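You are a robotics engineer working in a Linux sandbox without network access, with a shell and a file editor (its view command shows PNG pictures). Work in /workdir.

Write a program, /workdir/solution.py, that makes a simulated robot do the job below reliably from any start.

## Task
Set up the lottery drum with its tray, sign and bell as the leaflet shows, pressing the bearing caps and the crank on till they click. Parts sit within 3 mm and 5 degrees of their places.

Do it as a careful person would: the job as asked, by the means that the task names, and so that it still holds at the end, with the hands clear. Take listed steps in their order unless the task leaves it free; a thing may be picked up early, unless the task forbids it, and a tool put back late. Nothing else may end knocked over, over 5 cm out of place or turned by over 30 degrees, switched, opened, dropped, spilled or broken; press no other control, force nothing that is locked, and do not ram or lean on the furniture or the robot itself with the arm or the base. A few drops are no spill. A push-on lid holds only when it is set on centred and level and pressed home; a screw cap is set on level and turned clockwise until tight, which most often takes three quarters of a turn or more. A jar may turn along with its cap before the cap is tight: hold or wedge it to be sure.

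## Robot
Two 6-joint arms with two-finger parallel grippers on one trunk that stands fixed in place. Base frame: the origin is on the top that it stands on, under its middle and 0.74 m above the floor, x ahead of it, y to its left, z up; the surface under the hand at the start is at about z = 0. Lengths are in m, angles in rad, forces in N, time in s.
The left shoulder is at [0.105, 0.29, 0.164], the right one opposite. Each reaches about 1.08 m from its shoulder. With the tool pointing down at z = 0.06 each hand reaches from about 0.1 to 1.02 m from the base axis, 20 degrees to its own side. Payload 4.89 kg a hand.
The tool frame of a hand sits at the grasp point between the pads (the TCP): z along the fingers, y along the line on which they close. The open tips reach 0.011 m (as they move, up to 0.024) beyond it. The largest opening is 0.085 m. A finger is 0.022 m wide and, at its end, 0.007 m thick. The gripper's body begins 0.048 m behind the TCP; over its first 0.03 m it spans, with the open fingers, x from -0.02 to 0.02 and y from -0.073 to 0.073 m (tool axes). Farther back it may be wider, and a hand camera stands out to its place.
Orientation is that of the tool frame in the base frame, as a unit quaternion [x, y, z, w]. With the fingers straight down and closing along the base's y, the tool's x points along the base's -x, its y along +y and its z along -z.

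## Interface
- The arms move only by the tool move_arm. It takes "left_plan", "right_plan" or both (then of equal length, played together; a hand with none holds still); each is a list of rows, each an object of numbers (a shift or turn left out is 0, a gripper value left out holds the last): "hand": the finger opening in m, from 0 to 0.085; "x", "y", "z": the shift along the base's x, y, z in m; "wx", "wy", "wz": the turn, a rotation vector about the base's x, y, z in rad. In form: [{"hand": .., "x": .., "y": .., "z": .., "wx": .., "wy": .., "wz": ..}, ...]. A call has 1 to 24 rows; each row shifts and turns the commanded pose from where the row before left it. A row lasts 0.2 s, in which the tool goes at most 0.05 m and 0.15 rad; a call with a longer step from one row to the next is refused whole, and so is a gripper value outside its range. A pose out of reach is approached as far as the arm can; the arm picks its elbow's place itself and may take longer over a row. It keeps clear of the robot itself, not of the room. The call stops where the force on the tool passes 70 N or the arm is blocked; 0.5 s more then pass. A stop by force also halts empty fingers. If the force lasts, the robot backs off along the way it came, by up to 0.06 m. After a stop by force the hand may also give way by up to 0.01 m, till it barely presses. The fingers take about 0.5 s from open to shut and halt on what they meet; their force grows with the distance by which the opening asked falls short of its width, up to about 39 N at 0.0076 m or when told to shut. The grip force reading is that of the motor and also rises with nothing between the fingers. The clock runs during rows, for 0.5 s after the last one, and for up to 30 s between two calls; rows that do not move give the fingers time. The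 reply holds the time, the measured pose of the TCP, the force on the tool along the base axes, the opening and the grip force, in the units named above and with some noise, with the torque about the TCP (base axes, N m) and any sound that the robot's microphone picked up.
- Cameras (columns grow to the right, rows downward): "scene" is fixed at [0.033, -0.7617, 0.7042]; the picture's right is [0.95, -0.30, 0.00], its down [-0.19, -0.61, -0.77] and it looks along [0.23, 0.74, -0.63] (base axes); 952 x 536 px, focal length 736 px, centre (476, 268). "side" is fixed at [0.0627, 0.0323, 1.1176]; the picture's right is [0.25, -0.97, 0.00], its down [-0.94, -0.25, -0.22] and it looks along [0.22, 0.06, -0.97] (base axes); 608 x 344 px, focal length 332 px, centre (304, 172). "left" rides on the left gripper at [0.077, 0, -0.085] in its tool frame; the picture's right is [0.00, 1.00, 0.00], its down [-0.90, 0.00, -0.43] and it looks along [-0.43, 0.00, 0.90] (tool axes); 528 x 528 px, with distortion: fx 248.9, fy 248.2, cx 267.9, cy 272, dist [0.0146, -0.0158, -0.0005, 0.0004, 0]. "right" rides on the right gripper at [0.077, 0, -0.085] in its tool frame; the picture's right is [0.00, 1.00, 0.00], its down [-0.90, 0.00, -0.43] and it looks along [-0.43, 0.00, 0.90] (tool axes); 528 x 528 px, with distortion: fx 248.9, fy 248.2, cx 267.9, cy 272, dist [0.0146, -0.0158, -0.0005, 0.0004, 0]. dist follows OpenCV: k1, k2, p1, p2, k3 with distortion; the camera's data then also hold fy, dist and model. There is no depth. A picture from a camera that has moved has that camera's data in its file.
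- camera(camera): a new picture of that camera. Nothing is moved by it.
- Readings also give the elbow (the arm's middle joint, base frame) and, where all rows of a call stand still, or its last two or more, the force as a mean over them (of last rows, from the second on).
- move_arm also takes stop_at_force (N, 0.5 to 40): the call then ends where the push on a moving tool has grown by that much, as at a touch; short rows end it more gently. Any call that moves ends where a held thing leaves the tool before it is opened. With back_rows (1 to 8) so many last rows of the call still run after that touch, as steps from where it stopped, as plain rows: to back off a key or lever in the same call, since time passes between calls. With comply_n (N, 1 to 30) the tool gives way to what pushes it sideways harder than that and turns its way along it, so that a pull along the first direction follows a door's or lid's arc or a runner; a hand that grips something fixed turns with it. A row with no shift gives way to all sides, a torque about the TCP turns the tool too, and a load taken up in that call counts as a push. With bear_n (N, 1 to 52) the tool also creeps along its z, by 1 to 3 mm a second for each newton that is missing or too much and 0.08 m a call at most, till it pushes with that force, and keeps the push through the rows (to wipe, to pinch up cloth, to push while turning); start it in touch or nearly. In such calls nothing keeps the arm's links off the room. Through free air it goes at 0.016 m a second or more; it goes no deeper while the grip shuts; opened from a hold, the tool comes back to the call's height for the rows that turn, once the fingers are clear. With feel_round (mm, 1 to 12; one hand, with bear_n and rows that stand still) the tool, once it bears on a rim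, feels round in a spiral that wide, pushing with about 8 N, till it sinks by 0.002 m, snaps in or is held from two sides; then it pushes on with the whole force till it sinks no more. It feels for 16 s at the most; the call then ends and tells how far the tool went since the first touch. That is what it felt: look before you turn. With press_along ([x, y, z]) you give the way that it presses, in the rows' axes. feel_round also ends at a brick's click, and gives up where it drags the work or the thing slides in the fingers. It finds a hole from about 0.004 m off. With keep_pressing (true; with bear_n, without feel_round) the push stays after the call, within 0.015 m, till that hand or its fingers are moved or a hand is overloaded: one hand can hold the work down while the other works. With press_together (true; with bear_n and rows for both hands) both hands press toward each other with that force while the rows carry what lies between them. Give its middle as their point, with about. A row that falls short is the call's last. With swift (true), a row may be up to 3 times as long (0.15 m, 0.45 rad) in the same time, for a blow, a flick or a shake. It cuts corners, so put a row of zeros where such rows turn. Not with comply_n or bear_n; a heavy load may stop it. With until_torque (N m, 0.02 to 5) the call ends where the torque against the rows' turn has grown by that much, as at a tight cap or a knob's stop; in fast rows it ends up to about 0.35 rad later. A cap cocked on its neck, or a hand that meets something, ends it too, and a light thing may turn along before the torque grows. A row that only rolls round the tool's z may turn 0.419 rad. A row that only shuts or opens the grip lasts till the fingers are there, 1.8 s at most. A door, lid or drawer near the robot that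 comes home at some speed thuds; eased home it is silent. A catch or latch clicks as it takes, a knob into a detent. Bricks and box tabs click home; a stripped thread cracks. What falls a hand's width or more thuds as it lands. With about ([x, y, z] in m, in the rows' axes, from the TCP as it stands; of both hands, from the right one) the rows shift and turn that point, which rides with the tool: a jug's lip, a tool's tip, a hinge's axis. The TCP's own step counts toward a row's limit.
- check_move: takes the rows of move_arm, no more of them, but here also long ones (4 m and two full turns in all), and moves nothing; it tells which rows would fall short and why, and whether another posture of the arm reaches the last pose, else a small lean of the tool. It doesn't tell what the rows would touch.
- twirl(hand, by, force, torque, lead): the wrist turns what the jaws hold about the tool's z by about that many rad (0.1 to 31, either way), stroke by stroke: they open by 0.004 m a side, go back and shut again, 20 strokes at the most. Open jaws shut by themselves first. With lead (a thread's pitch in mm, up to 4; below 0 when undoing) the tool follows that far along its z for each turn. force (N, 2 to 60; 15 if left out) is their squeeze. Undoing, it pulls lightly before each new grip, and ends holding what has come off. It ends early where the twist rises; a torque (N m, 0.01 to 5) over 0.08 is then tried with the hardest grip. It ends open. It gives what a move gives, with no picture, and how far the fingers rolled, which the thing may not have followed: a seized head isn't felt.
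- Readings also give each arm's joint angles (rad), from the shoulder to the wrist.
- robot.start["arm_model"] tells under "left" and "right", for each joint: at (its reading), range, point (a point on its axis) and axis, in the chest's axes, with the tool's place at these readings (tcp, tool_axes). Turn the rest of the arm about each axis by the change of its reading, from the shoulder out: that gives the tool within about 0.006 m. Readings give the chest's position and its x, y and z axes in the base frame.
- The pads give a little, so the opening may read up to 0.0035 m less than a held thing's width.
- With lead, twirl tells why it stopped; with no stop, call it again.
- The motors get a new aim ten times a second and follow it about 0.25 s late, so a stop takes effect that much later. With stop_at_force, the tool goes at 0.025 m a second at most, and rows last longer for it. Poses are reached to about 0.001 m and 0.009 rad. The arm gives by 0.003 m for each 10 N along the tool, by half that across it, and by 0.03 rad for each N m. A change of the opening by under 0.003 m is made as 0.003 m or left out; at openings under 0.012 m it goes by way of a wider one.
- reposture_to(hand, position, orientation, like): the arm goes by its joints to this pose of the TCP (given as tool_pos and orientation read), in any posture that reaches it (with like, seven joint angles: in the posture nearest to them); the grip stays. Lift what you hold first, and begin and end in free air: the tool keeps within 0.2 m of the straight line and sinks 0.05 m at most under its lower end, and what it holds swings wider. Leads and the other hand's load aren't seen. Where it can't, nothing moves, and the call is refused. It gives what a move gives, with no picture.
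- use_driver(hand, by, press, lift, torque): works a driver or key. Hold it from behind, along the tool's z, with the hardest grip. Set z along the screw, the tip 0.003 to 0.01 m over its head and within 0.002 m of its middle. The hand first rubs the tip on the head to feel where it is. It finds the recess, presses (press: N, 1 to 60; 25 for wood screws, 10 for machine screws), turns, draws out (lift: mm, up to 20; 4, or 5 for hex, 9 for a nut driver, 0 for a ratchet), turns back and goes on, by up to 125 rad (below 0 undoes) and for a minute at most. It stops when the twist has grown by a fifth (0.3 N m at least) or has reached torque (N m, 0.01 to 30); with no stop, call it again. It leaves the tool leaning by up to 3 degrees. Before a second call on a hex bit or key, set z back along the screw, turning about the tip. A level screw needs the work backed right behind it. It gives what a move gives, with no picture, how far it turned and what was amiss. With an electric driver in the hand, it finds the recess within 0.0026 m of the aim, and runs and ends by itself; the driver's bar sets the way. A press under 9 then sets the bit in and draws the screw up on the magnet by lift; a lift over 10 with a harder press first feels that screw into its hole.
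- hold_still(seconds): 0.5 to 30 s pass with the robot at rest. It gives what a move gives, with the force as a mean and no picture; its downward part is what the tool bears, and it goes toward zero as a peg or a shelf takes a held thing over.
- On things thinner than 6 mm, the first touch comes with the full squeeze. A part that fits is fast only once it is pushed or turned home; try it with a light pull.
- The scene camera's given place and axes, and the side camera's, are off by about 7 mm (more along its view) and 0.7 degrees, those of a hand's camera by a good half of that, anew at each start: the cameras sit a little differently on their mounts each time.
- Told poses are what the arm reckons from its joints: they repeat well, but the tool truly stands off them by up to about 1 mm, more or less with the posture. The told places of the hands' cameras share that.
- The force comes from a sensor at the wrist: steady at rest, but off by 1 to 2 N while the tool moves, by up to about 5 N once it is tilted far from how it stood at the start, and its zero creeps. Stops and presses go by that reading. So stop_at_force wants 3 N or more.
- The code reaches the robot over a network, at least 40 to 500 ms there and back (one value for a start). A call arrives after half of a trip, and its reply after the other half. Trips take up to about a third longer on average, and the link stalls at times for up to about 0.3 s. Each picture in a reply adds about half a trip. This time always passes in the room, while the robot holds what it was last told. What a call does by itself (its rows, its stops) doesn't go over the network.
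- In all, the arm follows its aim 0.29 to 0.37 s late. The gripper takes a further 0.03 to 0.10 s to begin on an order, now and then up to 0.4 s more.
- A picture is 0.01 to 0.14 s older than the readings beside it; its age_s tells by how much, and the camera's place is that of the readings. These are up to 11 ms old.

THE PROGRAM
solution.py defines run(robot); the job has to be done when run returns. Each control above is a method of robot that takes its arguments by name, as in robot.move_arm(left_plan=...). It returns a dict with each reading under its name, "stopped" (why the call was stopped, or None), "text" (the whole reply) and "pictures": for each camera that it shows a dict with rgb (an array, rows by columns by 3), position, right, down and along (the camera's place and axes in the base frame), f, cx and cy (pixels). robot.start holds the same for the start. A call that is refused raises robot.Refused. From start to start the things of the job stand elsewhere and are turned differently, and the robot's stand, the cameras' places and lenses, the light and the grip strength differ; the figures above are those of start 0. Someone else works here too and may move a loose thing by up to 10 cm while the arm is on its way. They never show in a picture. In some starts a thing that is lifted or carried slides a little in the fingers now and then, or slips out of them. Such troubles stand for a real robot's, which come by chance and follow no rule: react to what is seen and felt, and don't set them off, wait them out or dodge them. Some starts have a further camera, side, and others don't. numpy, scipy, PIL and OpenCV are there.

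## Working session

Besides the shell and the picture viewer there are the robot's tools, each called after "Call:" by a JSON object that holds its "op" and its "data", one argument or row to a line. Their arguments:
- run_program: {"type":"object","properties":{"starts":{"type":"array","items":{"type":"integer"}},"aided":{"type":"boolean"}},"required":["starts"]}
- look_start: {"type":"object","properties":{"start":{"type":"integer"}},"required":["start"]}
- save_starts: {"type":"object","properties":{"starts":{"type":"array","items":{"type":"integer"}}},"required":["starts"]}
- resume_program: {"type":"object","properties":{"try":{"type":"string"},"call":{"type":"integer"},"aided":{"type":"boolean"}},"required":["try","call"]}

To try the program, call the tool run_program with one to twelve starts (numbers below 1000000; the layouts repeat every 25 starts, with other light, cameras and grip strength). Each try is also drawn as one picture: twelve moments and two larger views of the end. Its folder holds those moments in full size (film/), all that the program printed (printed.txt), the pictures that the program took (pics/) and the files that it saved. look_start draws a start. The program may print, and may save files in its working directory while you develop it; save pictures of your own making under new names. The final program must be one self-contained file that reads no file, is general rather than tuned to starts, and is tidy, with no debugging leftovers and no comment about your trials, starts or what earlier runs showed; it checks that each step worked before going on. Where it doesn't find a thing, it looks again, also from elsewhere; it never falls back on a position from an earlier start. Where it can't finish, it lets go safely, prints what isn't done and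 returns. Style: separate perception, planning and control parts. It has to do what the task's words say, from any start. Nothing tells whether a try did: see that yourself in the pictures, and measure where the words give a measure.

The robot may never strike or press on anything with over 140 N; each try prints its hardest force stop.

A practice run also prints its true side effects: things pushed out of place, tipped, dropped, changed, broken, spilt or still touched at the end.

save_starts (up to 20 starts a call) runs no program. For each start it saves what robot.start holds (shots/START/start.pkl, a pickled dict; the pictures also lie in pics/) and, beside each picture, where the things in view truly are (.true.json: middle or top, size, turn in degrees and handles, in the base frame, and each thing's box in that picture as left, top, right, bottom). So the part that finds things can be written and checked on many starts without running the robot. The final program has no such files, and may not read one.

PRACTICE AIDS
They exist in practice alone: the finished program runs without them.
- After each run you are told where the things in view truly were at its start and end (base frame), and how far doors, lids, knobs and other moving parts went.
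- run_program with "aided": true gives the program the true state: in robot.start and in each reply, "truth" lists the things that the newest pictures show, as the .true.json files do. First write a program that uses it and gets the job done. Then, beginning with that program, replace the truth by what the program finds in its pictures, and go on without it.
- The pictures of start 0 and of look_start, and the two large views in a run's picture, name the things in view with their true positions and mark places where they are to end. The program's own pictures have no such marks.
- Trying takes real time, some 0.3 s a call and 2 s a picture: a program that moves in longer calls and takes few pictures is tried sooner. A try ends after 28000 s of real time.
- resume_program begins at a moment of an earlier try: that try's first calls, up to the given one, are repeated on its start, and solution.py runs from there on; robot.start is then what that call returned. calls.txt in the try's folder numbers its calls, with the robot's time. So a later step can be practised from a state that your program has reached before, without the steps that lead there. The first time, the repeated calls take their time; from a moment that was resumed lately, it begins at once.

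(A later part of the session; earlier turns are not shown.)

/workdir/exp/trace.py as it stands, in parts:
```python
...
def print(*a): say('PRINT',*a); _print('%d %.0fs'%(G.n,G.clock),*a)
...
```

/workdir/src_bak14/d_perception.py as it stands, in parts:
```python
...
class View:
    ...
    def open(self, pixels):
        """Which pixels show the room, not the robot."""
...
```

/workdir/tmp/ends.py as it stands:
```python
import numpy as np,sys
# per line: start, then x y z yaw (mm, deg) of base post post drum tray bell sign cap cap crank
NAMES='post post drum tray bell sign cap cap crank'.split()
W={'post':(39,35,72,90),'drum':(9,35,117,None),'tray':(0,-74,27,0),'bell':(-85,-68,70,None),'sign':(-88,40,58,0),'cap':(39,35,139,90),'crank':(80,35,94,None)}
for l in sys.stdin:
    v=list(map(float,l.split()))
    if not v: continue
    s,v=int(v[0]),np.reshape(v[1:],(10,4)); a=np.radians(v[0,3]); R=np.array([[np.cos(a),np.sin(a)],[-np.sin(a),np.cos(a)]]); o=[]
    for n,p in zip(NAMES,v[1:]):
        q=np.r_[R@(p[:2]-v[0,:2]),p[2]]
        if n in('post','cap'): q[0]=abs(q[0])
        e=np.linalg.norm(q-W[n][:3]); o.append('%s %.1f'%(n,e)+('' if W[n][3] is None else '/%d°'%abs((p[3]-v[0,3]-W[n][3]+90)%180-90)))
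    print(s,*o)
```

```bash
cd /workdir && cp solution_v4.py solution.py && md5sum solution.py && sed -n 50,160p src/h_fitter.py && grep -n "cap" src/b_parts.py && grep -n "^DRUM\|^CAP" -A6 src/b_parts.py
```

```text
8ae1251a55ec86bb63e07861ee5a6a07  solution.py
    def pick(self, name, carry):
        arms, scene, hand, grasp = self.arms, self.scene, carry.hand, carry.grasp
        shape = kind_of(name).shape
        views = self._approach(hand, backed_off(scene.poses[name] @ grasp.tool, STAND_OFF), carry.opening)
        self.lookout.measure(name, views[1:])
        tool = scene.poses[name] @ grasp.tool
        try:
            if arms.feel(hand, backed_off(tool, 0.75 * STAND_OFF), 6, 0.005) or arms.feel(hand, tool, 6, 0.005):
                raise Trouble("the fingers met something on the way to it")
            arms.settle(hand, tool)
            held = in_pads(arms.pose(hand), scene.poses[name], grasp)
            if between_pads(shape, scene.poses[name], self.pilot.view(hand)) < 0.3:
                raise Trouble("it is not between the fingers")
            # Empty fingers reach farther as they shut, so they first go only a little past the part's width.
            arms.set_fingers(hand, (grasp.width - 8 * MM) * (grasp.width > 0.014))
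            if abs(arms.opening(hand) - grasp.width) > 4.5 * MM:
                raise Trouble("the fingers did not shut on it")
            arms.set_fingers(hand, 0)
        except Trouble:
            scene.doubtful.add(name)
            self._leave(hand, carry.opening)
            raise
        self.pilot.loads[hand] = Load(shape, held, held, name, grasp, carry.target)
        scene.remove(name)
        if arms.feel(hand, shift(z=LIFT) @ arms.aim[hand], 15, 0.005):
            raise Trouble("it did not lift freely")

    def note_drops(self):
        """Gives up the loads that are no longer between the fingers."""
        for hand, load in self.pilot.loads.items():
            if load:
                with contextlib.suppress(Trouble):
                    self.arms.rest(hand)
                if self.arms.opening(hand) < 0.4 * load.grasp.width:
                    print(f"The {load.name} slipped out of the {hand} hand.")
                    self.pilot.loads[hand] = None
                    self.scene.add(load.name, shift(*self.arms.pose(hand)[:2, 3]) @ kind_of(load.name).rests[0])
                    self.scene.doubtful.add(load.name)

    def _let_go(self, hand, pose, holder=None):
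        load = self.pilot.loads[hand]
        self.pilot.loads[hand] = None
        self.scene.add(load.name, pose, holder)
        self._leave(hand, release_opening(load.grasp))

    def set_down(self, hand, stop):
        """Sets the held part down on the table."""
        arms, loads = self.arms, self.pilot.loads
        self._approach(hand, shift(z=0.025) @ stop @ inverse(loads[hand].pose))
        tool = stop @ inverse(loads[hand].pose)
        if not arms.feel(hand, shift(z=0.012) @ tool, 4) and not arms.feel(hand, shift(z=-0.012) @ tool, 4, 1.5 * MM):
            raise Trouble("it did not come to rest on the table")
        self.scene.doubtful.add(loads[hand].name)
        self._let_go(hand, stop)

    def shove(self, name, shove):
        """Slides a part along with the shut fingertips, which lie on it or push it from behind."""
        arms, scene, hand = self.arms, self.scene, shove.hand
        self._approach(hand, shift(z=0.03) @ shove.tool, 0.0)
        if (barred := arms.short_of(hand, between(shove.tool, shift(*shove.way) @ shove.tool))) is not None:
            self.pilot.shun(hand, barred)
            raise Trouble(f"the {hand} hand has no room to slide it")
        scene.doubtful |= {name} | scene.touching(name)
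        touched = arms.feel(hand, shift(z=0 if shove.pushing else -4 * MM) @ shove.tool, 4, 1.5 * MM)
        if touched:
            arms.play({hand: [shift(z=-MM) @ arms.aim[hand]] * 2})
        if touched or shove.pushing:
            arms.feel(hand, shift(*shove.way - touched * MM * Z) @ arms.aim[hand], 15 if touched else 5, 0.005)
            scene.move(name, shift(*(arms.pose(hand) - shove.tool)[:2, 3]) @ scene.poses[name])
        arms.nudge({hand: 0.05 * Z}, 5)

    def _tool_for(self, hand, relative, out=0.0):
        """The tool's pose with the held part at a pose on the base, or so far out of it."""
        load = self.pilot.loads[hand]
        return self.scene.poses["base"] @ shift(*out * STEPS[load.name].side) @ relative @ inverse(load.pose)

    def _short_of(self, hand, relative):
        """How far the held part has yet to slide to a pose on the base."""
        load = self.pilot.loads[hand]
        now = inverse(self.scene.poses["base"]) @ self.arms.pose(hand) @ load.pose
        return (now - relative)[:3, 3] @ STEPS[load.name].side

    def _line_up(self, hand, relative, out):
        """Takes the held part straight out so far from a pose on the base, and then exactly before that pose."""
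        arms, load, tool = self.arms, self.pilot.loads[hand], self._tool_for(hand, relative, out)
        way = (out - self._short_of(hand, relative)) * self.scene.poses["base"][:3, :3] @ STEPS[load.name].side
        arms.play({hand: rows_to(arms.aim[hand], shift(*way) @ arms.aim[hand], 0.005) + [tool] * 2})
        arms.settle(hand, tool, load.pose[:3, 3])

    def _peck(self, hand, relative, out):
        """Lowers the held part toward a pose on the base from so far over it.  Tells how far over it it lands."""
        self._line_up(hand, relative, out)
        landed = self.arms.feel(hand, shift(z=-out - 0.01) @ self.arms.aim[hand], 6, 1.2 * MM)
        return self._short_of(hand, relative) if landed else -np.inf

    def _slide_in(self, hand, relative):
        """Lowers the held part into its seat.  Where it lands on the rim, it is lifted and tried a little aside."""
        entry, landings = STEPS[self.pilot.loads[hand].name].entry, []
        self.arms.feel(hand, self._tool_for(hand, relative, entry + 3 * MM), 5, 0.005)
        out = self._short_of(hand, relative) + 1.5 * MM
        for offset in PECKS:
            landings.append(self._peck(hand, shift(*offset) @ relative, out))
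            if not -7 * MM < landings[-1] < entry + 0.015:
                break
            if landings[-1] < np.clip(max(landings) - 0.75 * entry, min(0.3 * entry, 3 * MM), 0.012):
                return
            out = min(landings) + entry + 2 * MM
        self._line_up(hand, relative, out + 0.012)
        self.scene.doubtful.add("base")
        raise Misfit("it did not go into its seat")

121:    "cap": Kind(CAP, [SAME, HALF_TURN], _resting(CAP, *SIX_SIDES),
169:    "cap 1": Step(_seat(-POST_X, AXLE_Y, 128, 1), 10 * MM),
170:    "cap 2": Step(_seat(POST_X, AXLE_Y, 128, 1), 10 * MM),
50:DRUM = Shape(
51-    [Solid(np.array(_octagon(69.3, -27) + _octagon(69.3, 27)) * MM, "wood"),
52-     Solid(np.array(_octagon(63.5, -27.1) + _octagon(63.5, 27.1)) * MM, "red"),
53-     box((-18, 18), (-20, 20), (60, 69.5), "gold"),
54-     turned([(-32, 9), (32, 9)], "gold", axis=0),
55-     turned([(-48, 5), (64.5, 5), (66, 3.7)], "steel", axis=0)], spacing=3.5 * MM)
56:CAP = Shape([box((-18.5, 18.5), (-9.5, 9.5), (0, 22), "black")], spacing=2 * MM)
57-CRANK = Shape(
58-    [turned([(0, 11), (24, 11)], "black", axis=0),
59-     box((18, 24), (-6.5, 6.5), (-CRANK_THROW - 6, 0), "black"),
60-     turned([(24, 8), (28, 11), (53, 11), (56, 9.3)], "red", axis=0, centre=(0, 0, -CRANK_THROW))], spacing=2 * MM)
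61-BELL = Shape(
62-    [turned([(0, 24.5), (2, 24), (10, 20)], "gold"),
--
97:DRUM_FACES = [turn(k * 45 * DEG * X) for k in range(8)]
98-SIX_SIDES = ((0, 0, 0), (90, 0, 0), (-90, 0, 0), (0, 90, 0), (0, -90, 0), (180, 0, 0))
99-KINDS = {
100-    "base": Kind(BASE, [SAME], [SAME]),
101-    "leaflet": Kind(LEAFLET, [SAME], [SAME]),
102-    "rack": Kind(RACK, [SAME], [SAME]),
103-    "post": Kind(POST, [SAME, HALF_TURN], _resting(POST, *SIX_SIDES[:3]),
```

Call:
{"op": "run_program", "data": {
  "starts": [200,202,203,179,180,181,207,185,65,67,69,70]
}}

```text
start 200: the program ran to its end; ended at 1038 s after 642 calls; force stops 0; side effects: none; picture: runs/047_start200/film.png
truly, at the start (base frame, m): lottery drum base middle [0.409, 0.011, 0.016], turned -82.0 degrees; drum post middle [0.43, 0.295, 0.074], turned 29.0 degrees; drum post middle [0.456, 0.247, 0.074], turned 29.0 degrees; lottery drum middle [0.452, -0.213, 0.069], turned 92.0 degrees; ball tray middle [0.188, -0.053, 0.01], turned 2.0 degrees; hand bell middle [0.348, -0.351, 0.048], turned -112.0 degrees; prize sign middle [0.403, 0.343, 0.06], turned 29.0 degrees; bearing cap middle [0.179, 0.058, 0.011], turned -93.0 degrees; bearing cap middle [0.268, 0.34, 0.011], turned -128.0 degrees; drum crank middle [0.312, -0.241, 0.011], turned -150.0 degrees; lottery drum leaflet middle [0.641, 0.052, 0.133], turned -84.0 degrees; post rack middle [0.43, 0.295, 0.012], turned -61.0 degrees
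truly, at the end (base frame, m): lottery drum base middle [0.409, 0.011, 0.016], turned -82.0 degrees; drum post middle [0.448, -0.023, 0.072], turned 8.0 degrees; drum post middle [0.438, 0.055, 0.072], turned 8.0 degrees; lottery drum middle [0.444, 0.008, 0.117], turned -180.0 degrees; ball tray middle [0.335, 0.001, 0.027], turned -82.0 degrees; hand bell middle [0.329, 0.087, 0.07], turned -89.0 degrees; prize sign middle [0.436, 0.104, 0.058], turned -82.0 degrees; bearing cap middle [0.448, -0.023, 0.139], turned -172.0 degrees; bearing cap middle [0.437, 0.055, 0.139], turned 8.0 degrees; drum crank middle [0.453, -0.063, 0.094], turned -173.0 degrees
The lottery drum is set up.

start 202: the program ran to its end; ended at 1012 s after 594 calls; force stops 0; side effects: none; picture: runs/047_start202/film.png
truly, at the start (base frame, m): lottery drum base middle [0.305, 0.073, 0.016], turned -91.0 degrees; drum post middle [0.402, 0.34, 0.074], turned 2.0 degrees; drum post middle [0.404, 0.285, 0.074], turned 2.0 degrees; lottery drum middle [0.458, -0.193, 0.069], turned 109.0 degrees; ball tray middle [0.066, 0.222, 0.01], turned -83.0 degrees; hand bell middle [0.112, -0.193, 0.048], turned 151.0 degrees; prize sign middle [0.4, 0.395, 0.06], turned 2.0 degrees; bearing cap middle [0.194, 0.342, 0.011], turned -29.0 degrees; bearing cap middle [0.299, 0.456, 0.011], turned -152.0 degrees; drum crank middle [0.224, -0.183, 0.011], turned 161.0 degrees; lottery drum leaflet middle [0.623, 0.064, 0.133], turned -80.0 degrees; post rack middle [0.402, 0.34, 0.012], turned -88.0 degrees
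truly, at the end (base frame, m): lottery drum base middle [0.305, 0.073, 0.016], turned -91.0 degrees; drum post middle [0.34, 0.034, 0.072], turned -1.0 degrees; drum post middle [0.341, 0.112, 0.072], turned 0.0 degrees; lottery drum middle [0.34, 0.064, 0.117], turned 0.0 degrees; ball tray middle [0.232, 0.074, 0.027], turned -91.0 degrees; hand bell middle [0.239, 0.16, 0.07], turned 120.0 degrees; prize sign middle [0.346, 0.161, 0.058], turned -91.0 degrees; bearing cap middle [0.34, 0.034, 0.139], turned 0.0 degrees; bearing cap middle [0.341, 0.112, 0.139], turned 0.0 degrees; drum crank middle [0.34, -0.007, 0.094], turned 0.0 degrees
tray: the tray is not where it was.
The lottery drum is set up.

start 203: the program ran to its end; ended at 1002 s after 506 calls; force stops 0; side effects: none; picture: runs/047_start203/film.png
truly, at the start (base frame, m): lottery drum base middle [0.241, -0.046, 0.016], turned 176.0 degrees; drum post middle [0.262, 0.197, 0.074], turned 24.0 degrees; drum post middle [0.285, 0.147, 0.074], turned 24.0 degrees; lottery drum middle [0.36, -0.255, 0.069], turned 96.0 degrees; ball tray middle [0.233, 0.409, 0.01], turned 75.0 degrees; hand bell middle [0.192, -0.357, 0.048], turned 100.0 degrees; prize sign middle [0.24, 0.248, 0.06], turned 24.0 degrees; bearing cap middle [0.139, 0.244, 0.011], turned 124.0 degrees; bearing cap middle [0.099, 0.135, 0.011], turned 29.0 degrees; drum crank middle [0.191, -0.238, 0.011], turned -178.0 degrees; lottery drum leaflet middle [0.563, 0.047, 0.133], turned -83.0 degrees; post rack middle [0.262, 0.197, 0.012], turned -66.0 degrees
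truly, at the end (base frame, m): lottery drum base middle [0.241, -0.046, 0.016], turned 176.0 degrees; drum post middle [0.199, -0.077, 0.072], turned 86.0 degrees; drum post middle [0.278, -0.083, 0.072], turned 86.0 degrees; lottery drum middle [0.23, -0.079, 0.117], turned -94.0 degrees; ball tray middle [0.247, 0.028, 0.027], turned -4.0 degrees; hand bell middle [0.33, 0.014, 0.07], turned 124.0 degrees; prize sign middle [0.325, -0.092, 0.058], turned -4.0 degrees; bearing cap middle [0.199, -0.077, 0.139], turned 85.0 degrees; bearing cap middle [0.278, -0.083, 0.139], turned -94.0 degrees; drum crank middle [0.159, -0.074, 0.094], turned -94.0 degrees
The lottery drum is set up.

start 179: the program ran to its end; ended at 1181 s after 586 calls; force stops 0; side effects: none; picture: runs/047_start179/film.png
truly, at the start (base frame, m): lottery drum base middle [0.374, -0.001, 0.016], turned -77.0 degrees; drum post middle [0.276, 0.271, 0.074], turned 41.0 degrees; drum post middle [0.312, 0.229, 0.074], turned 41.0 degrees; lottery drum middle [0.435, -0.234, 0.069], turned 106.0 degrees; ball tray middle [0.094, 0.039, 0.01], turned 93.0 degrees; hand bell middle [0.236, -0.356, 0.048], turned -141.0 degrees; prize sign middle [0.24, 0.313, 0.06], turned 41.0 degrees; bearing cap middle [0.228, -0.052, 0.011], turned -16.0 degrees; drum crank middle [0.198, -0.197, 0.011], turned 175.0 degrees; lottery drum leaflet middle [0.611, 0.039, 0.133], turned -83.0 degrees
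truly, at the end (base frame, m): lottery drum base middle [0.374, -0.001, 0.016], turned -77.0 degrees; drum post middle [0.417, -0.031, 0.072], turned 13.0 degrees; drum post middle [0.399, 0.045, 0.072], turned 13.0 degrees; lottery drum middle [0.41, -0.001, 0.117], turned 15.0 degrees; ball tray middle [0.303, -0.018, 0.027], turned 103.0 degrees; hand bell middle [0.288, 0.067, 0.07], turned -112.0 degrees; prize sign middle [0.393, 0.094, 0.058], turned 103.0 degrees; bearing cap middle [0.399, 0.045, 0.139], turned -167.0 degrees; bearing cap middle [0.417, -0.031, 0.139], turned 13.0 degrees; drum crank middle [0.427, -0.07, 0.094], turned 14.0 degrees
crank: it is not between the fingers.
The lottery drum is set up.

start 180: the program ran to its end; ended at 1022 s after 573 calls; force stops 0; side effects: none; picture: runs/047_start180/film.png
truly, at the start (base frame, m): lottery drum base middle [0.403, 0.223, 0.016], turned -97.0 degrees; drum post middle [0.51, 0.446, 0.074], turned -4.0 degrees; drum post middle [0.506, 0.391, 0.074], turned -4.0 degrees; lottery drum middle [0.383, -0.019, 0.069], turned 67.0 degrees; ball tray middle [0.503, 0.624, 0.01], turned 14.0 degrees; hand bell middle [0.123, 0.05, 0.048], turned 38.0 degrees; prize sign middle [0.514, 0.501, 0.06], turned -4.0 degrees; bearing cap middle [0.383, 0.49, 0.011], turned -111.0 degrees; bearing cap middle [0.269, 0.389, 0.011], turned -68.0 degrees; drum crank middle [0.185, 0.172, 0.011], turned -161.0 degrees; lottery drum leaflet middle [0.637, 0.197, 0.133], turned -98.0 degrees
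truly, at the end (base frame, m): lottery drum base middle [0.402, 0.223, 0.016], turned -96.0 degrees; drum post middle [0.433, 0.18, 0.072], turned -7.0 degrees; drum post middle [0.442, 0.258, 0.072], turned -7.0 degrees; lottery drum middle [0.436, 0.21, 0.117], turned -7.0 degrees; ball tray middle [0.329, 0.232, 0.027], turned 83.0 degrees; hand bell middle [0.345, 0.316, 0.07], turned 52.0 degrees; prize sign middle [0.452, 0.306, 0.058], turned 83.0 degrees; bearing cap middle [0.442, 0.258, 0.139], turned -7.0 degrees; bearing cap middle [0.433, 0.18, 0.139], turned 173.0 degrees; drum crank middle [0.427, 0.14, 0.094], turned 172.0 degrees
post 1: the hand lost its hold.
The post 1 slipped out of the left hand.
The lottery drum is set up.

start 181: the program ran to its end; ended at 1089 s after 614 calls; force stops 0; side effects: none; picture: runs/047_start181/film.png
truly, at the start (base frame, m): lottery drum base middle [0.252, -0.02, 0.016], turned -168.0 degrees; drum post middle [0.422, 0.237, 0.074], turned 0.0 degrees; drum post middle [0.423, 0.182, 0.074], turned 0.0 degrees; lottery drum middle [0.43, -0.29, 0.069], turned 69.0 degrees; ball tray middle [0.239, 0.207, 0.01], turned -46.0 degrees; hand bell middle [0.215, -0.327, 0.048], turned -111.0 degrees; prize sign middle [0.422, 0.292, 0.06], turned 0.0 degrees; bearing cap middle [0.554, 0.305, 0.011], turned 91.0 degrees; bearing cap middle [0.327, 0.205, 0.011], turned -97.0 degrees; drum crank middle [0.219, -0.233, 0.011], turned -158.0 degrees; lottery drum leaflet middle [0.595, 0.001, 0.133], turned -91.0 degrees; post rack middle [0.422, 0.237, 0.012], turned -90.0 degrees
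truly, at the end (base frame, m): lottery drum base middle [0.252, -0.02, 0.016], turned -168.0 degrees; drum post middle [0.221, -0.063, 0.072], turned -78.0 degrees; drum post middle [0.297, -0.047, 0.072], turned -78.0 degrees; lottery drum middle [0.251, -0.057, 0.117], turned -75.0 degrees; ball tray middle [0.237, 0.052, 0.027], turned 12.0 degrees; hand bell middle [0.32, 0.064, 0.07], turned -144.0 degrees; prize sign middle [0.346, -0.041, 0.058], turned -169.0 degrees; bearing cap middle [0.221, -0.063, 0.139], turned -78.0 degrees; bearing cap middle [0.297, -0.047, 0.139], turned -78.0 degrees; drum crank middle [0.181, -0.072, 0.094], turned -77.0 degrees
cap 2: it is not between the fingers.
The lottery drum is set up.

start 207: the program ran to its end; ended at 948 s after 512 calls; force stops 0; side effects: none; picture: runs/047_start207/film.png
truly, at the start (base frame, m): lottery drum base middle [0.282, 0.027, 0.016], turned -82.0 degrees; drum post middle [0.355, 0.308, 0.074], turned 16.0 degrees; drum post middle [0.37, 0.255, 0.074], turned 16.0 degrees; lottery drum middle [0.372, -0.179, 0.069], turned 107.0 degrees; ball tray middle [0.172, 0.24, 0.01], turned -153.0 degrees; hand bell middle [0.155, -0.244, 0.048], turned 30.0 degrees; prize sign middle [0.34, 0.361, 0.06], turned 16.0 degrees; bearing cap middle [0.09, 0.023, 0.011], turned -108.0 degrees; bearing cap middle [0.316, 0.484, 0.011], turned 102.0 degrees; drum crank middle [0.239, -0.15, 0.011], turned -171.0 degrees; stand shelf middle [0.432, -0.472, 0.021], turned -82.0 degrees; post rack middle [0.355, 0.308, 0.012], turned -74.0 degrees; lottery drum leaflet middle [0.557, 0.104, 0.133], turned -81.0 degrees
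truly, at the end (base frame, m): lottery drum base middle [0.282, 0.027, 0.016], turned -82.0 degrees; drum post middle [0.322, -0.007, 0.072], turned 8.0 degrees; drum post middle [0.311, 0.071, 0.072], turned 8.0 degrees; lottery drum middle [0.317, 0.024, 0.117], turned -173.0 degrees; ball tray middle [0.209, 0.017, 0.027], turned -82.0 degrees; hand bell middle [0.203, 0.1, 0.07], turned 60.0 degrees; prize sign middle [0.309, 0.119, 0.058], turned -82.0 degrees; bearing cap middle [0.311, 0.071, 0.139], turned 8.0 degrees; bearing cap middle [0.322, -0.007, 0.139], turned 8.0 degrees; drum crank middle [0.327, -0.047, 0.094], turned -173.0 degrees
The lottery drum is set up.

start 185: the program ran to its end; ended at 929 s after 477 calls; force stops 0; side effects: none; picture: runs/047_start185/film.png
truly, at the start (base frame, m): lottery drum base middle [0.3, -0.004, 0.016], turned -13.0 degrees; drum post middle [0.361, 0.297, 0.074], turned 3.0 degrees; drum post middle [0.365, 0.242, 0.074], turned 3.0 degrees; lottery drum middle [0.411, -0.271, 0.069], turned 110.0 degrees; ball tray middle [0.15, 0.181, 0.01], turned -93.0 degrees; hand bell middle [0.103, -0.228, 0.048], turned 62.0 degrees; prize sign middle [0.358, 0.352, 0.06], turned 3.0 degrees; bearing cap middle [0.058, 0.12, 0.011], turned -55.0 degrees; bearing cap middle [0.25, 0.346, 0.011], turned 162.0 degrees; drum crank middle [0.212, -0.24, 0.011], turned 163.0 degrees; lottery drum leaflet middle [0.578, -0.029, 0.133], turned -83.0 degrees; post rack middle [0.361, 0.297, 0.012], turned -87.0 degrees; stand shelf middle [0.454, -0.527, 0.021], turned -82.0 degrees; stand shelf middle [0.37, -0.539, 0.021], turned -82.0 degrees; shelf rest middle [0.37, -0.539, 0.007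], turned -82.0 degrees; stand shelf middle [0.286, -0.55, 0.021], turned -82.0 degrees
truly, at the end (base frame, m): lottery drum base middle [0.3, -0.004, 0.016], turned -13.0 degrees; drum post middle [0.346, 0.022, 0.072], turned 77.0 degrees; drum post middle [0.27, 0.039, 0.072], turned 77.0 degrees; lottery drum middle [0.318, 0.029, 0.117], turned 106.0 degrees; ball tray middle [0.284, -0.076, 0.027], turned -13.0 degrees; hand bell middle [0.203, -0.052, 0.07], turned 90.0 degrees; prize sign middle [0.223, 0.055, 0.058], turned -13.0 degrees; bearing cap middle [0.271, 0.039, 0.139], turned 77.0 degrees; bearing cap middle [0.346, 0.022, 0.139], turned -103.0 degrees; drum crank middle [0.387, 0.013, 0.094], turned 90.0 degrees
The lottery drum is set up.

start 65: the program ran to its end; ended at 1202 s after 633 calls; force stops 0; side effects: none; picture: runs/047_start65/film.png
truly, at the start (base frame, m): lottery drum base middle [0.305, 0.108, 0.016], turned -159.0 degrees; drum post middle [0.24, 0.342, 0.074], turned -2.0 degrees; drum post middle [0.237, 0.287, 0.074], turned -2.0 degrees; lottery drum middle [0.398, -0.178, 0.069], turned 93.0 degrees; ball tray middle [0.118, -0.01, 0.01], turned 9.0 degrees; hand bell middle [0.24, -0.267, 0.048], turned 140.0 degrees; prize sign middle [0.242, 0.397, 0.06], turned -2.0 degrees; bearing cap middle [0.013, 0.286, 0.011], turned 127.0 degrees; bearing cap middle [0.064, 0.073, 0.011], turned -80.0 degrees; drum crank middle [0.154, -0.128, 0.011], turned -140.0 degrees; lottery drum leaflet middle [0.558, 0.123, 0.133], turned -80.0 degrees; post rack middle [0.24, 0.342, 0.012], turned -92.0 degrees
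truly, at the end (base frame, m): lottery drum base middle [0.305, 0.108, 0.016], turned -159.0 degrees; drum post middle [0.281, 0.061, 0.072], turned -69.0 degrees; drum post middle [0.354, 0.089, 0.072], turned -69.0 degrees; lottery drum middle [0.31, 0.073, 0.117], turned 102.0 degrees; ball tray middle [0.279, 0.177, 0.027], turned 21.0 degrees; hand bell middle [0.361, 0.203, 0.07], turned 100.0 degrees; prize sign middle [0.401, 0.102, 0.058], turned 21.0 degrees; bearing cap middle [0.354, 0.089, 0.139], turned -68.0 degrees; bearing cap middle [0.281, 0.061, 0.139], turned 111.0 degrees; drum crank middle [0.244, 0.048, 0.094], turned -65.0 degrees
The lottery drum is set up.

start 67: the program ran to its end; ended at 842 s after 478 calls; force stops 0; side effects: none; picture: runs/047_start67/film.png
truly, at the start (base frame, m): lottery drum base middle [0.32, -0.027, 0.016], turned -112.0 degrees; drum post middle [0.358, 0.254, 0.074], turned 1.0 degrees; drum post middle [0.359, 0.199, 0.074], turned 1.0 degrees; lottery drum middle [0.443, -0.286, 0.069], turned 93.0 degrees; ball tray middle [0.26, 0.185, 0.01], turned 83.0 degrees; hand bell middle [0.11, -0.236, 0.048], turned 151.0 degrees; prize sign middle [0.357, 0.309, 0.06], turned 1.0 degrees; bearing cap middle [0.233, 0.351, 0.011], turned 138.0 degrees; bearing cap middle [0.167, 0.222, 0.011], turned -147.0 degrees; drum crank middle [0.257, -0.285, 0.011], turned 156.0 degrees; lottery drum leaflet middle [0.632, -0.064, 0.133], turned -86.0 degrees; post rack middle [0.358, 0.254, 0.012], turned -89.0 degrees; stand shelf middle [0.468, -0.55, 0.021], turned -85.0 degrees
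truly, at the end (base frame, m): lottery drum base middle [0.32, -0.027, 0.016], turned -112.0 degrees; drum post middle [0.338, -0.076, 0.072], turned -22.0 degrees; drum post middle [0.367, -0.004, 0.072], turned -22.0 degrees; lottery drum middle [0.349, -0.048, 0.117], turned -21.0 degrees; ball tray middle [0.251, 0.0, 0.027], turned 68.0 degrees; hand bell middle [0.29, 0.077, 0.07], turned 167.0 degrees; prize sign middle [0.39, 0.039, 0.058], turned -112.0 degrees; bearing cap middle [0.338, -0.076, 0.139], turned -22.0 degrees; bearing cap middle [0.367, -0.004, 0.139], turned -22.0 degrees; drum crank middle [0.322, -0.114, 0.094], turned 41.0 degrees
The lottery drum is set up.

start 69: the program ran to its end; ended at 931 s after 552 calls; force stops 0; side effects: none; picture: runs/047_start69/film.png
truly, at the start (base frame, m): lottery drum base middle [0.297, -0.035, 0.016], turned 167.0 degrees; drum post middle [0.376, 0.233, 0.074], turned -34.0 degrees; drum post middle [0.345, 0.188, 0.074], turned -34.0 degrees; lottery drum middle [0.391, -0.293, 0.069], turned 91.0 degrees; ball tray middle [0.158, 0.225, 0.01], turned 97.0 degrees; hand bell middle [0.361, -0.401, 0.048], turned 148.0 degrees; prize sign middle [0.407, 0.279, 0.06], turned -34.0 degrees; bearing cap middle [0.539, 0.247, 0.011], turned 127.0 degrees; bearing cap middle [0.236, 0.206, 0.011], turned -169.0 degrees; drum crank middle [0.214, -0.267, 0.011], turned 163.0 degrees; lottery drum leaflet middle [0.607, -0.094, 0.133], turned -94.0 degrees; post rack middle [0.376, 0.233, 0.012], turned -124.0 degrees
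truly, at the end (base frame, m): lottery drum base middle [0.297, -0.036, 0.016], turned 167.0 degrees; drum post middle [0.252, -0.061, 0.072], turned -103.0 degrees; drum post middle [0.328, -0.078, 0.072], turned -103.0 degrees; lottery drum middle [0.282, -0.068, 0.117], turned 77.0 degrees; ball tray middle [0.314, 0.036, 0.027], turned 167.0 degrees; hand bell middle [0.395, 0.011, 0.07], turned 151.0 degrees; prize sign middle [0.374, -0.094, 0.058], turned -13.0 degrees; bearing cap middle [0.328, -0.078, 0.139], turned 77.0 degrees; bearing cap middle [0.252, -0.061, 0.139], turned 77.0 degrees; drum crank middle [0.213, -0.052, 0.094], turned 77.0 degrees
The lottery drum is set up.

start 70: the program ran to its end; ended at 914 s after 478 calls; force stops 0; side effects: none; picture: runs/047_start70/film.png
truly, at the start (base frame, m): lottery drum base middle [0.327, 0.193, 0.016], turned -178.0 degrees; drum post middle [0.418, 0.488, 0.074], turned -6.0 degrees; drum post middle [0.412, 0.433, 0.074], turned -6.0 degrees; lottery drum middle [0.479, -0.011, 0.069], turned 86.0 degrees; ball tray middle [0.225, 0.371, 0.01], turned -136.0 degrees; hand bell middle [0.211, -0.102, 0.048], turned -169.0 degrees; prize sign middle [0.423, 0.542, 0.06], turned -6.0 degrees; bearing cap middle [0.139, 0.547, 0.011], turned -14.0 degrees; bearing cap middle [0.352, 0.336, 0.011], turned 172.0 degrees; drum crank middle [0.177, 0.01, 0.011], turned -174.0 degrees; lottery drum leaflet middle [0.604, 0.288, 0.133], turned -86.0 degrees; stand shelf middle [0.452, -0.314, 0.021], turned -89.0 degrees; post rack middle [0.418, 0.488, 0.012], turned -96.0 degrees; stand shelf middle [0.367, -0.316, 0.021], turned -89.0 degrees; shelf rest middle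 [0.367, -0.316, 0.007], turned -89.0 degrees
truly, at the end (base frame, m): lottery drum base middle [0.327, 0.193, 0.016], turned -178.0 degrees; drum post middle [0.29, 0.157, 0.072], turned -88.0 degrees; drum post middle [0.368, 0.159, 0.072], turned -88.0 degrees; lottery drum middle [0.32, 0.157, 0.117], turned 92.0 degrees; ball tray middle [0.325, 0.267, 0.027], turned -178.0 degrees; hand bell middle [0.41, 0.264, 0.07], turned -150.0 degrees; prize sign middle [0.416, 0.157, 0.058], turned 2.0 degrees; bearing cap middle [0.29, 0.157, 0.139], turned 92.0 degrees; bearing cap middle [0.368, 0.159, 0.139], turned -88.0 degrees; drum crank middle [0.249, 0.155, 0.094], turned 91.0 degrees
The lottery drum is set up.
```

```bash
cd /workdir && md5sum solution.py solution_v4.py runs/047_start70/solution.py runs/045_start201/solution.py && cat > tmp/e47.txt <<'EOF'
200 409 11 16 -82  448 -23 72 8  438 55 72 8  444 8 117 -180  335 1 27 -82  329 87 70 -89  436 104 58 -82  448 -23 139 -172  437 55 139 8  453 -63 94 -173
202 305 73 16 -91  340 34 72 -1  341 112 72 0  340 64 117 0  232 74 27 -91  239 160 70 120  346 161 58 -91  340 34 139 0  341 112 139 0  340 -7 94 0
203 241 -46 16 176  199 -77 72 86  278 -83 72 86  230 -79 117 -94  247 28 27 -4  330 14 70 124  325 -92 58 -4  199 -77 139 85  278 -83 139 -94  159 -74 94 -94
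179 374 -1 16 -77  417 -31 72 13  399 45 72 13  410 -1 117 15  303 -18 27 103  288 67 70 -112  393 94 58 103  399 45 139 -167  417 -31 139 13  427 -70 94 14
180 402 223 16 -96.5  433 180 72 -7  442 258 72 -7  436 210 117 -7  329 232 27 83  345 316 70 52  452 306 58 83  442 258 139 -7  433 180 139 173  427 140 94 172
181 252 -20 16 -168  221 -63 72 -78  297 -47 72 -78  251 -57 117 -75  237 52 27 12  320 64 70 -144  346 -41 58 -169  221 -63 139 -78  297 -47 139 -78  181 -72 94 -77
207 282 27 16 -82  322 -7 72 8  311 71 72 8  317 24 117 -173  209 17 27 -82  203 100 70 60  309 119 58 -82  311 71 139 8  322 -7 139 8  327 -47 94 -173
185 300 -4 16 -13  346 22 72 77  270 39 72 77  318 29 117 106  284 -76 27 -13  203 -52 70 90  223 55 58 -13  271 39 139 77  346 22 139 -103  387 13 94 90
65 305 108 16 -159  281 61 72 -69  354 89 72 -69  310 73 117 102  279 177 27 21  361 203 70 100  401 102 58 21  354 89 139 -68  281 61 139 111  244 48 94 -65
67 320 -27 16 -112  338 -76 72 -22  367 -4 72 -22  349 -48 117 -21  251 0 27 68  290 77 70 167  390 39 58 -112  338 -76 139 -22  367 -4 139 -22  322 -114 94 41
69 297 -36 16 167  252 -61 72 -103  328 -78 72 -103  282 -68 117 77  314 36 27 167  395 11 70 151  374 -94 58 -13  328 -78 139 77  252 -61 139 77  213 -52 94 77
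70 327 193 16 -178  290 157 72 -88  368 159 72 -88  320 157 117 92  325 267 27 -178  410 264 70 -150  416 157 58 2  290 157 139 92  368 159 139 -88  249 155 94 91
EOF
python tmp/ends.py < tmp/e47.txt; python - <<'EOF'
import numpy as np
for l in open('/workdir/tmp/e47.txt'):
    v=list(map(float,l.split())); s,v=int(v[0]),np.reshape(v[1:],(10,4)); a=np.radians(v[0,3]); R=np.array([[np.cos(a),np.sin(a)],[-np.sin(a),np.cos(a)]]); P=v[:,:2]@R.T
    print(s,'crank-drum along axle %.1f'%(P[9,0]-P[3,0]),'roll ≈ %.1f°'%np.degrees(np.arcsin((P[9,1]-P[[1,2,3],1].mean())/23)))
EOF
for s in 202 179 181; do echo == $s; ls runs/047_start$s/pics | grep -v json | sed 's/.png//' | tr '\n' ' '; echo; done
```

```text
8ae1251a55ec86bb63e07861ee5a6a07  solution.py
8ae1251a55ec86bb63e07861ee5a6a07  solution_v4.py
8ae1251a55ec86bb63e07861ee5a6a07  runs/047_start70/solution.py
8ae1251a55ec86bb63e07861ee5a6a07  runs/045_start201/solution.py
200 post 1.1/0° post 0.6/0° drum 1.4 tray 0.8/0° bell 1.5 sign 0.5/0° cap 1.1/0° cap 1.3/0° crank 1.8
202 post 0.9/0° post 0.7/1° drum 0.6 tray 1.0/0° bell 1.0 sign 0.9/0° cap 0.9/1° cap 0.7/1° crank 1.5
203 post 1.4/0° post 0.8/0° drum 1.4 tray 0.9/0° bell 2.0 sign 1.0/0° cap 1.4/1° cap 0.8/0° crank 1.4
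179 post 0.2/0° post 0.4/0° drum 0.9 tray 1.2/0° bell 0.8 sign 0.3/0° cap 0.4/0° cap 0.2/0° crank 1.4
180 post 0.7/0° post 0.8/0° drum 0.3 tray 0.8/0° bell 1.3 sign 0.3/0° cap 0.8/0° cap 0.7/0° crank 0.8
181 post 0.7/0° post 1.0/0° drum 1.0 tray 0.5/0° bell 1.0 sign 0.4/1° cap 0.7/0° cap 1.0/0° crank 1.1
207 post 0.3/0° post 0.6/0° drum 1.4 tray 0.4/0° bell 1.7 sign 0.8/0° cap 0.6/0° cap 0.3/0° crank 0.9
185 post 0.7/0° post 0.2/0° drum 1.6 tray 0.7/0° bell 1.4 sign 0.3/0° cap 1.1/0° cap 0.7/0° crank 1.5
65 post 0.4/0° post 0.3/0° drum 1.2 tray 0.5/0° bell 1.5 sign 0.5/0° cap 0.3/1° cap 0.4/0° crank 1.8
67 post 0.3/0° post 0.1/0° drum 0.5 tray 0.8/0° bell 1.2 sign 0.6/0° cap 0.3/0° cap 0.1/0° crank 0.6
69 post 0.9/0° post 1.2/0° drum 1.6 tray 0.4/0° bell 0.2 sign 0.8/0° cap 1.2/0° cap 0.9/0° crank 1.8
70 post 0.8/0° post 0.9/0° drum 1.0 tray 0.6/0° bell 0.4 sign 1.0/0° cap 0.8/0° cap 0.9/0° crank 0.8
200 crank-drum along axle 71.6 roll ≈ -2.6°
202 crank-drum along axle 71.0 roll ≈ 2.5°
203 crank-drum along axle 71.2 roll ≈ -0.8°
179 crank-drum along axle 71.1 roll ≈ 2.8°
180 crank-drum along axle 70.6 roll ≈ -3.3°
181 crank-drum along axle 71.6 roll ≈ 0.8°
207 crank-drum along axle 71.7 roll ≈ -1.0°
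185 crank-drum along axle 70.8 roll ≈ 1.1°
65 crank-drum along axle 70.6 roll ≈ -2.1°
67 crank-drum along axle 71.3 roll ≈ -1.2°
69 crank-drum along axle 70.8 roll ≈ 0.4°
70 crank-drum along axle 71.0 roll ≈ -0.1°
== 202
000_left 000_right 000_scene 000_side 002_left 003_right 006_right 010_right 014_right 020_right 024_right 027_right 036_left 040_left 043_left 049_left 051_left 059_left 066_left 070_left 081_left 084_left 087_left 094_left 103_left 107_left 117_left 123_right 126_right 136_right 144_right 150_right 154_right 158_right 161_right 168_right 174_right 178_right 188_right 191_right 193_right 199_right 206_right 208_right 219_right 225_left 228_left 234_left 242_left 244_left 322_right 325_right 330_right 339_right 342_right 350_right 354_right 358_right 362_right 366_right 369_right 375_right 383_right 385_right 408_right 414_right 420_left 422_left 436_left 439_left 444_right 447_right 453_right 463_left 465_left 468_right 470_right 509_right 512_right 518_left 520_left 532_left 535_left 539_left 541_left 553_left 556_left 557_left 558_right 561_left 563_left 567_left 573_left 576_left 592_left 597_right 599_right 605_right 613_right 617_right 626_right 632_right 636_right 639_right 642_right 
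== 179
000_left 000_right 000_scene 000_side 002_left 003_right 007_right 010_right 018_right 024_right 028_right 031_right 041_left 044_left 048_left 056_left 058_left 066_left 074_left 078_left 089_left 094_left 096_left 103_left 111_left 115_left 125_left 130_left 132_left 139_left 147_left 151_left 161_left 167_right 169_right 176_right 185_right 187_right 198_right 205_right 208_right 215_right 225_right 227_right 258_left 261_left 268_left 276_left 278_left 298_left 301_left 304_left 305_left 317_left 320_left 324_left 325_left 337_left 341_left 347_right 350_right 356_right 361_right 366_right 370_right 374_right 381_left 384_left 390_left 397_left 400_left 407_left 411_left 415_left 420_left 423_left 426_left 431_right 435_right 441_right 449_left 451_left 454_right 456_right 500_right 505_right 511_left 513_left 524_left 529_left 530_left 531_right 537_right 539_right 545_right 554_right 557_right 565_right 573_left 575_left 581_left 588_left 591_left 601_left 607_left 613_left 616_left 619_left 622_left 623_left 634_left 638_left 
== 181
000_left 000_right 000_scene 000_side 002_left 003_right 006_right 010_right 016_right 025_right 028_right 032_right 041_left 044_left 048_left 054_left 056_left 064_left 071_left 075_left 086_left 089_left 092_left 099_left 106_left 110_left 118_left 123_left 126_left 133_left 141_left 145_left 155_left 160_right 162_right 169_right 176_right 178_right 215_right 220_left 224_left 230_left 239_left 241_left 264_right 267_right 272_right 277_right 284_right 291_left 298_right 303_right 308_right 312_right 317_right 321_right 327_left 330_left 336_left 344_left 346_left 406_left 409_left 414_left 416_left 430_left 433_left 436_left 439_left 445_left 454_right 456_right 460_left 462_left 506_left 509_left 517_left 518_left 529_left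 534_left 538_left 540_left 552_left 555_left 556_left 557_right 560_left 562_left 568_left 575_left 579_left 594_left 599_left 601_left 607_left 615_left 618_left 626_left 631_left 635_left 642_left 645_left 648_left 650_left 661_left 664_left 
```

View /workdir/runs/047_start180/film.png

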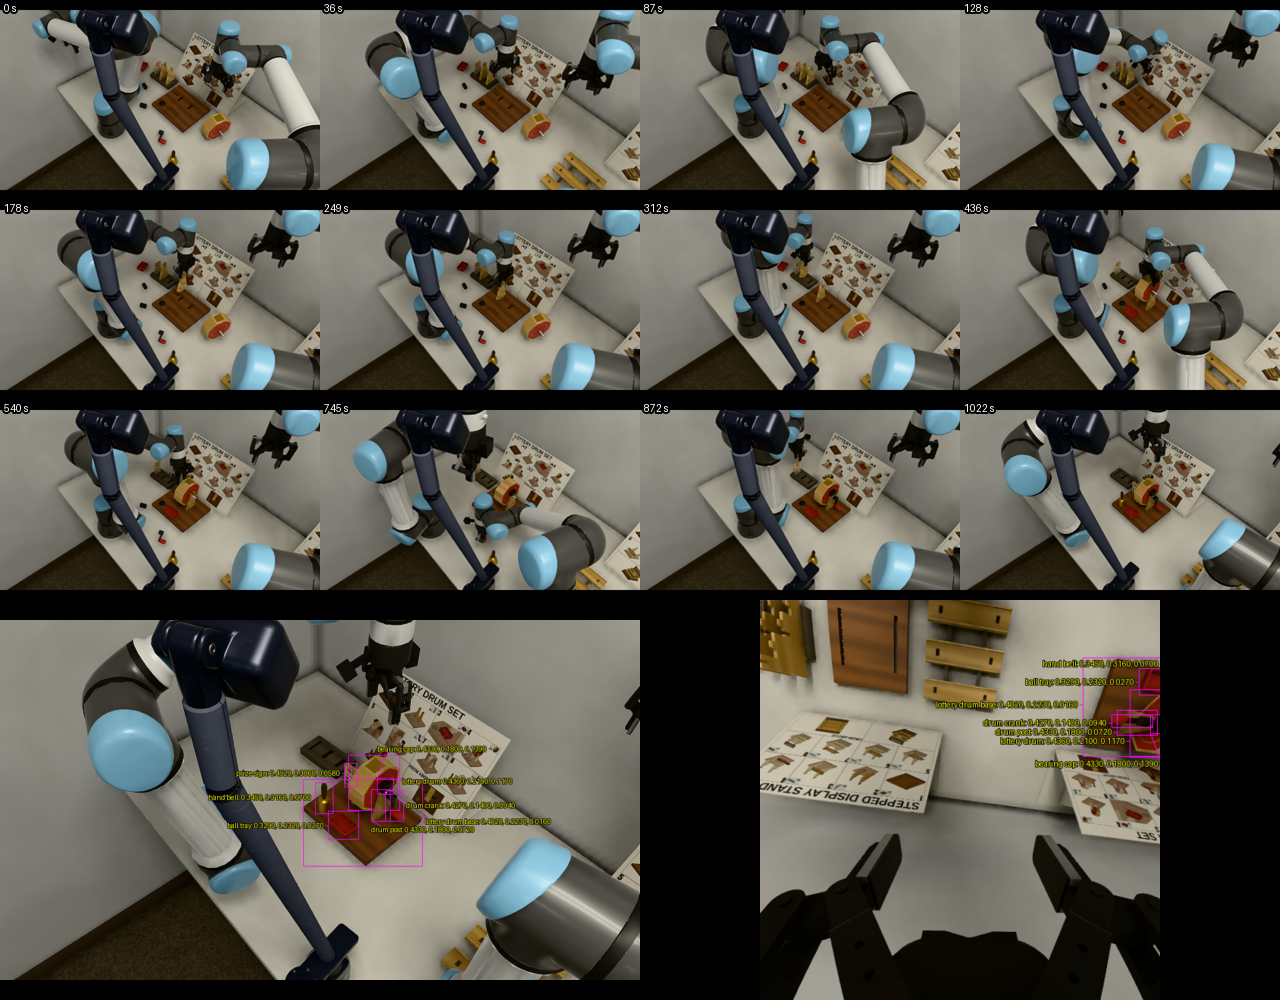

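View /workdir/runs/047_start67/film.png

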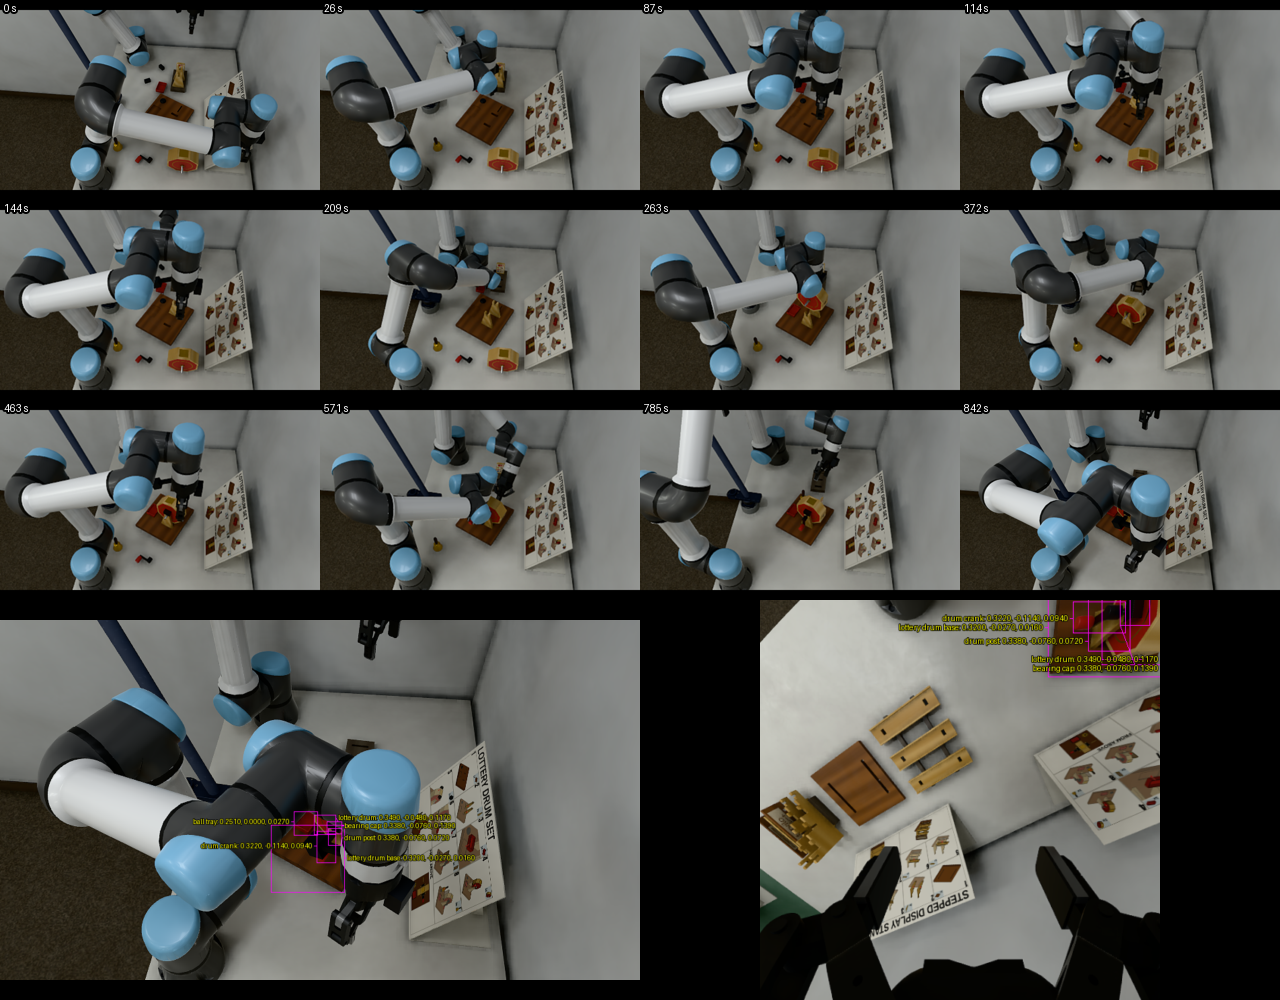

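```bash
cd /workdir && python - <<'EOF'
import cv2,numpy as np,glob,os
def names(s): return sorted(os.path.basename(f)[:-4] for f in glob.glob(f'runs/047_start{s}/pics/*.png'))
print(names(180)[16:34])
def sheet(L,out):
    t=[]
    for s,fs in L:
        for f in fs:
            im=cv2.resize(cv2.imread(f'runs/047_start{s}/pics/{f}.png'),(400,400),interpolation=cv2.INTER_AREA); im=(255*(im/255)**0.7).astype(np.uint8); cv2.putText(im,f'{s} {f}',(5,20),0,0.6,(0,0,255),2); t.append(im)
    t+=[t[0]*0]*(-len(t)%4)
    cv2.imwrite(out,np.vstack([np.hstack(t[i:i+4]) for i in range(0,len(t),4)]))
sheet([(67,names(67)[-4:]),(185,names(185)[-4:])],'tmp/o.png')
sheet([(202,['123_right','126_right']),(179,['350_right','356_right']),(181,['267_right','272_right']),(180,names(180)[18:28])],'tmp/o2.png')
EOF
grep -n -i "open(\|pickle\|truth\|TODO\|debug\|trial\|start [0-9]\|sleep" solution.py; sed -n 1,30p solution.py; grep -n "^# [A-Z][a-z ]*$" solution.py
```

```text
['056_left', '064_left', '074_left', '079_left', '083_left', '088_left', '092_left', '094_left', '101_left', '108_left', '112_left', '176_left', '180_left', '182_left', '188_left', '195_left', '198_left', '208_left']
"""Sets up the lottery drum: posts, tray, drum, bearing caps, crank, sign, bell.

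The file has five parts: geometry and the parts' shapes, perception, planning,
control, and the job itself.  Lengths are in metres, poses are 4x4 matrices.
"""
import contextlib
import functools
import itertools
import re
from collections import namedtuple

import cv2
import numpy as np
from scipy.spatial import ConvexHull
from scipy.spatial.transform import Rotation

# =============================================================================
# Geometry
# =============================================================================

MM = 0.001
DEG = np.pi / 180
X, Y, Z = np.eye(3)


def first(entry):
    """What a score or cost with its subject is sorted by."""
    return entry[0]


18:# Geometry
520:# Perception
1178:# Planning
1744:# Control
2614:# The job
```

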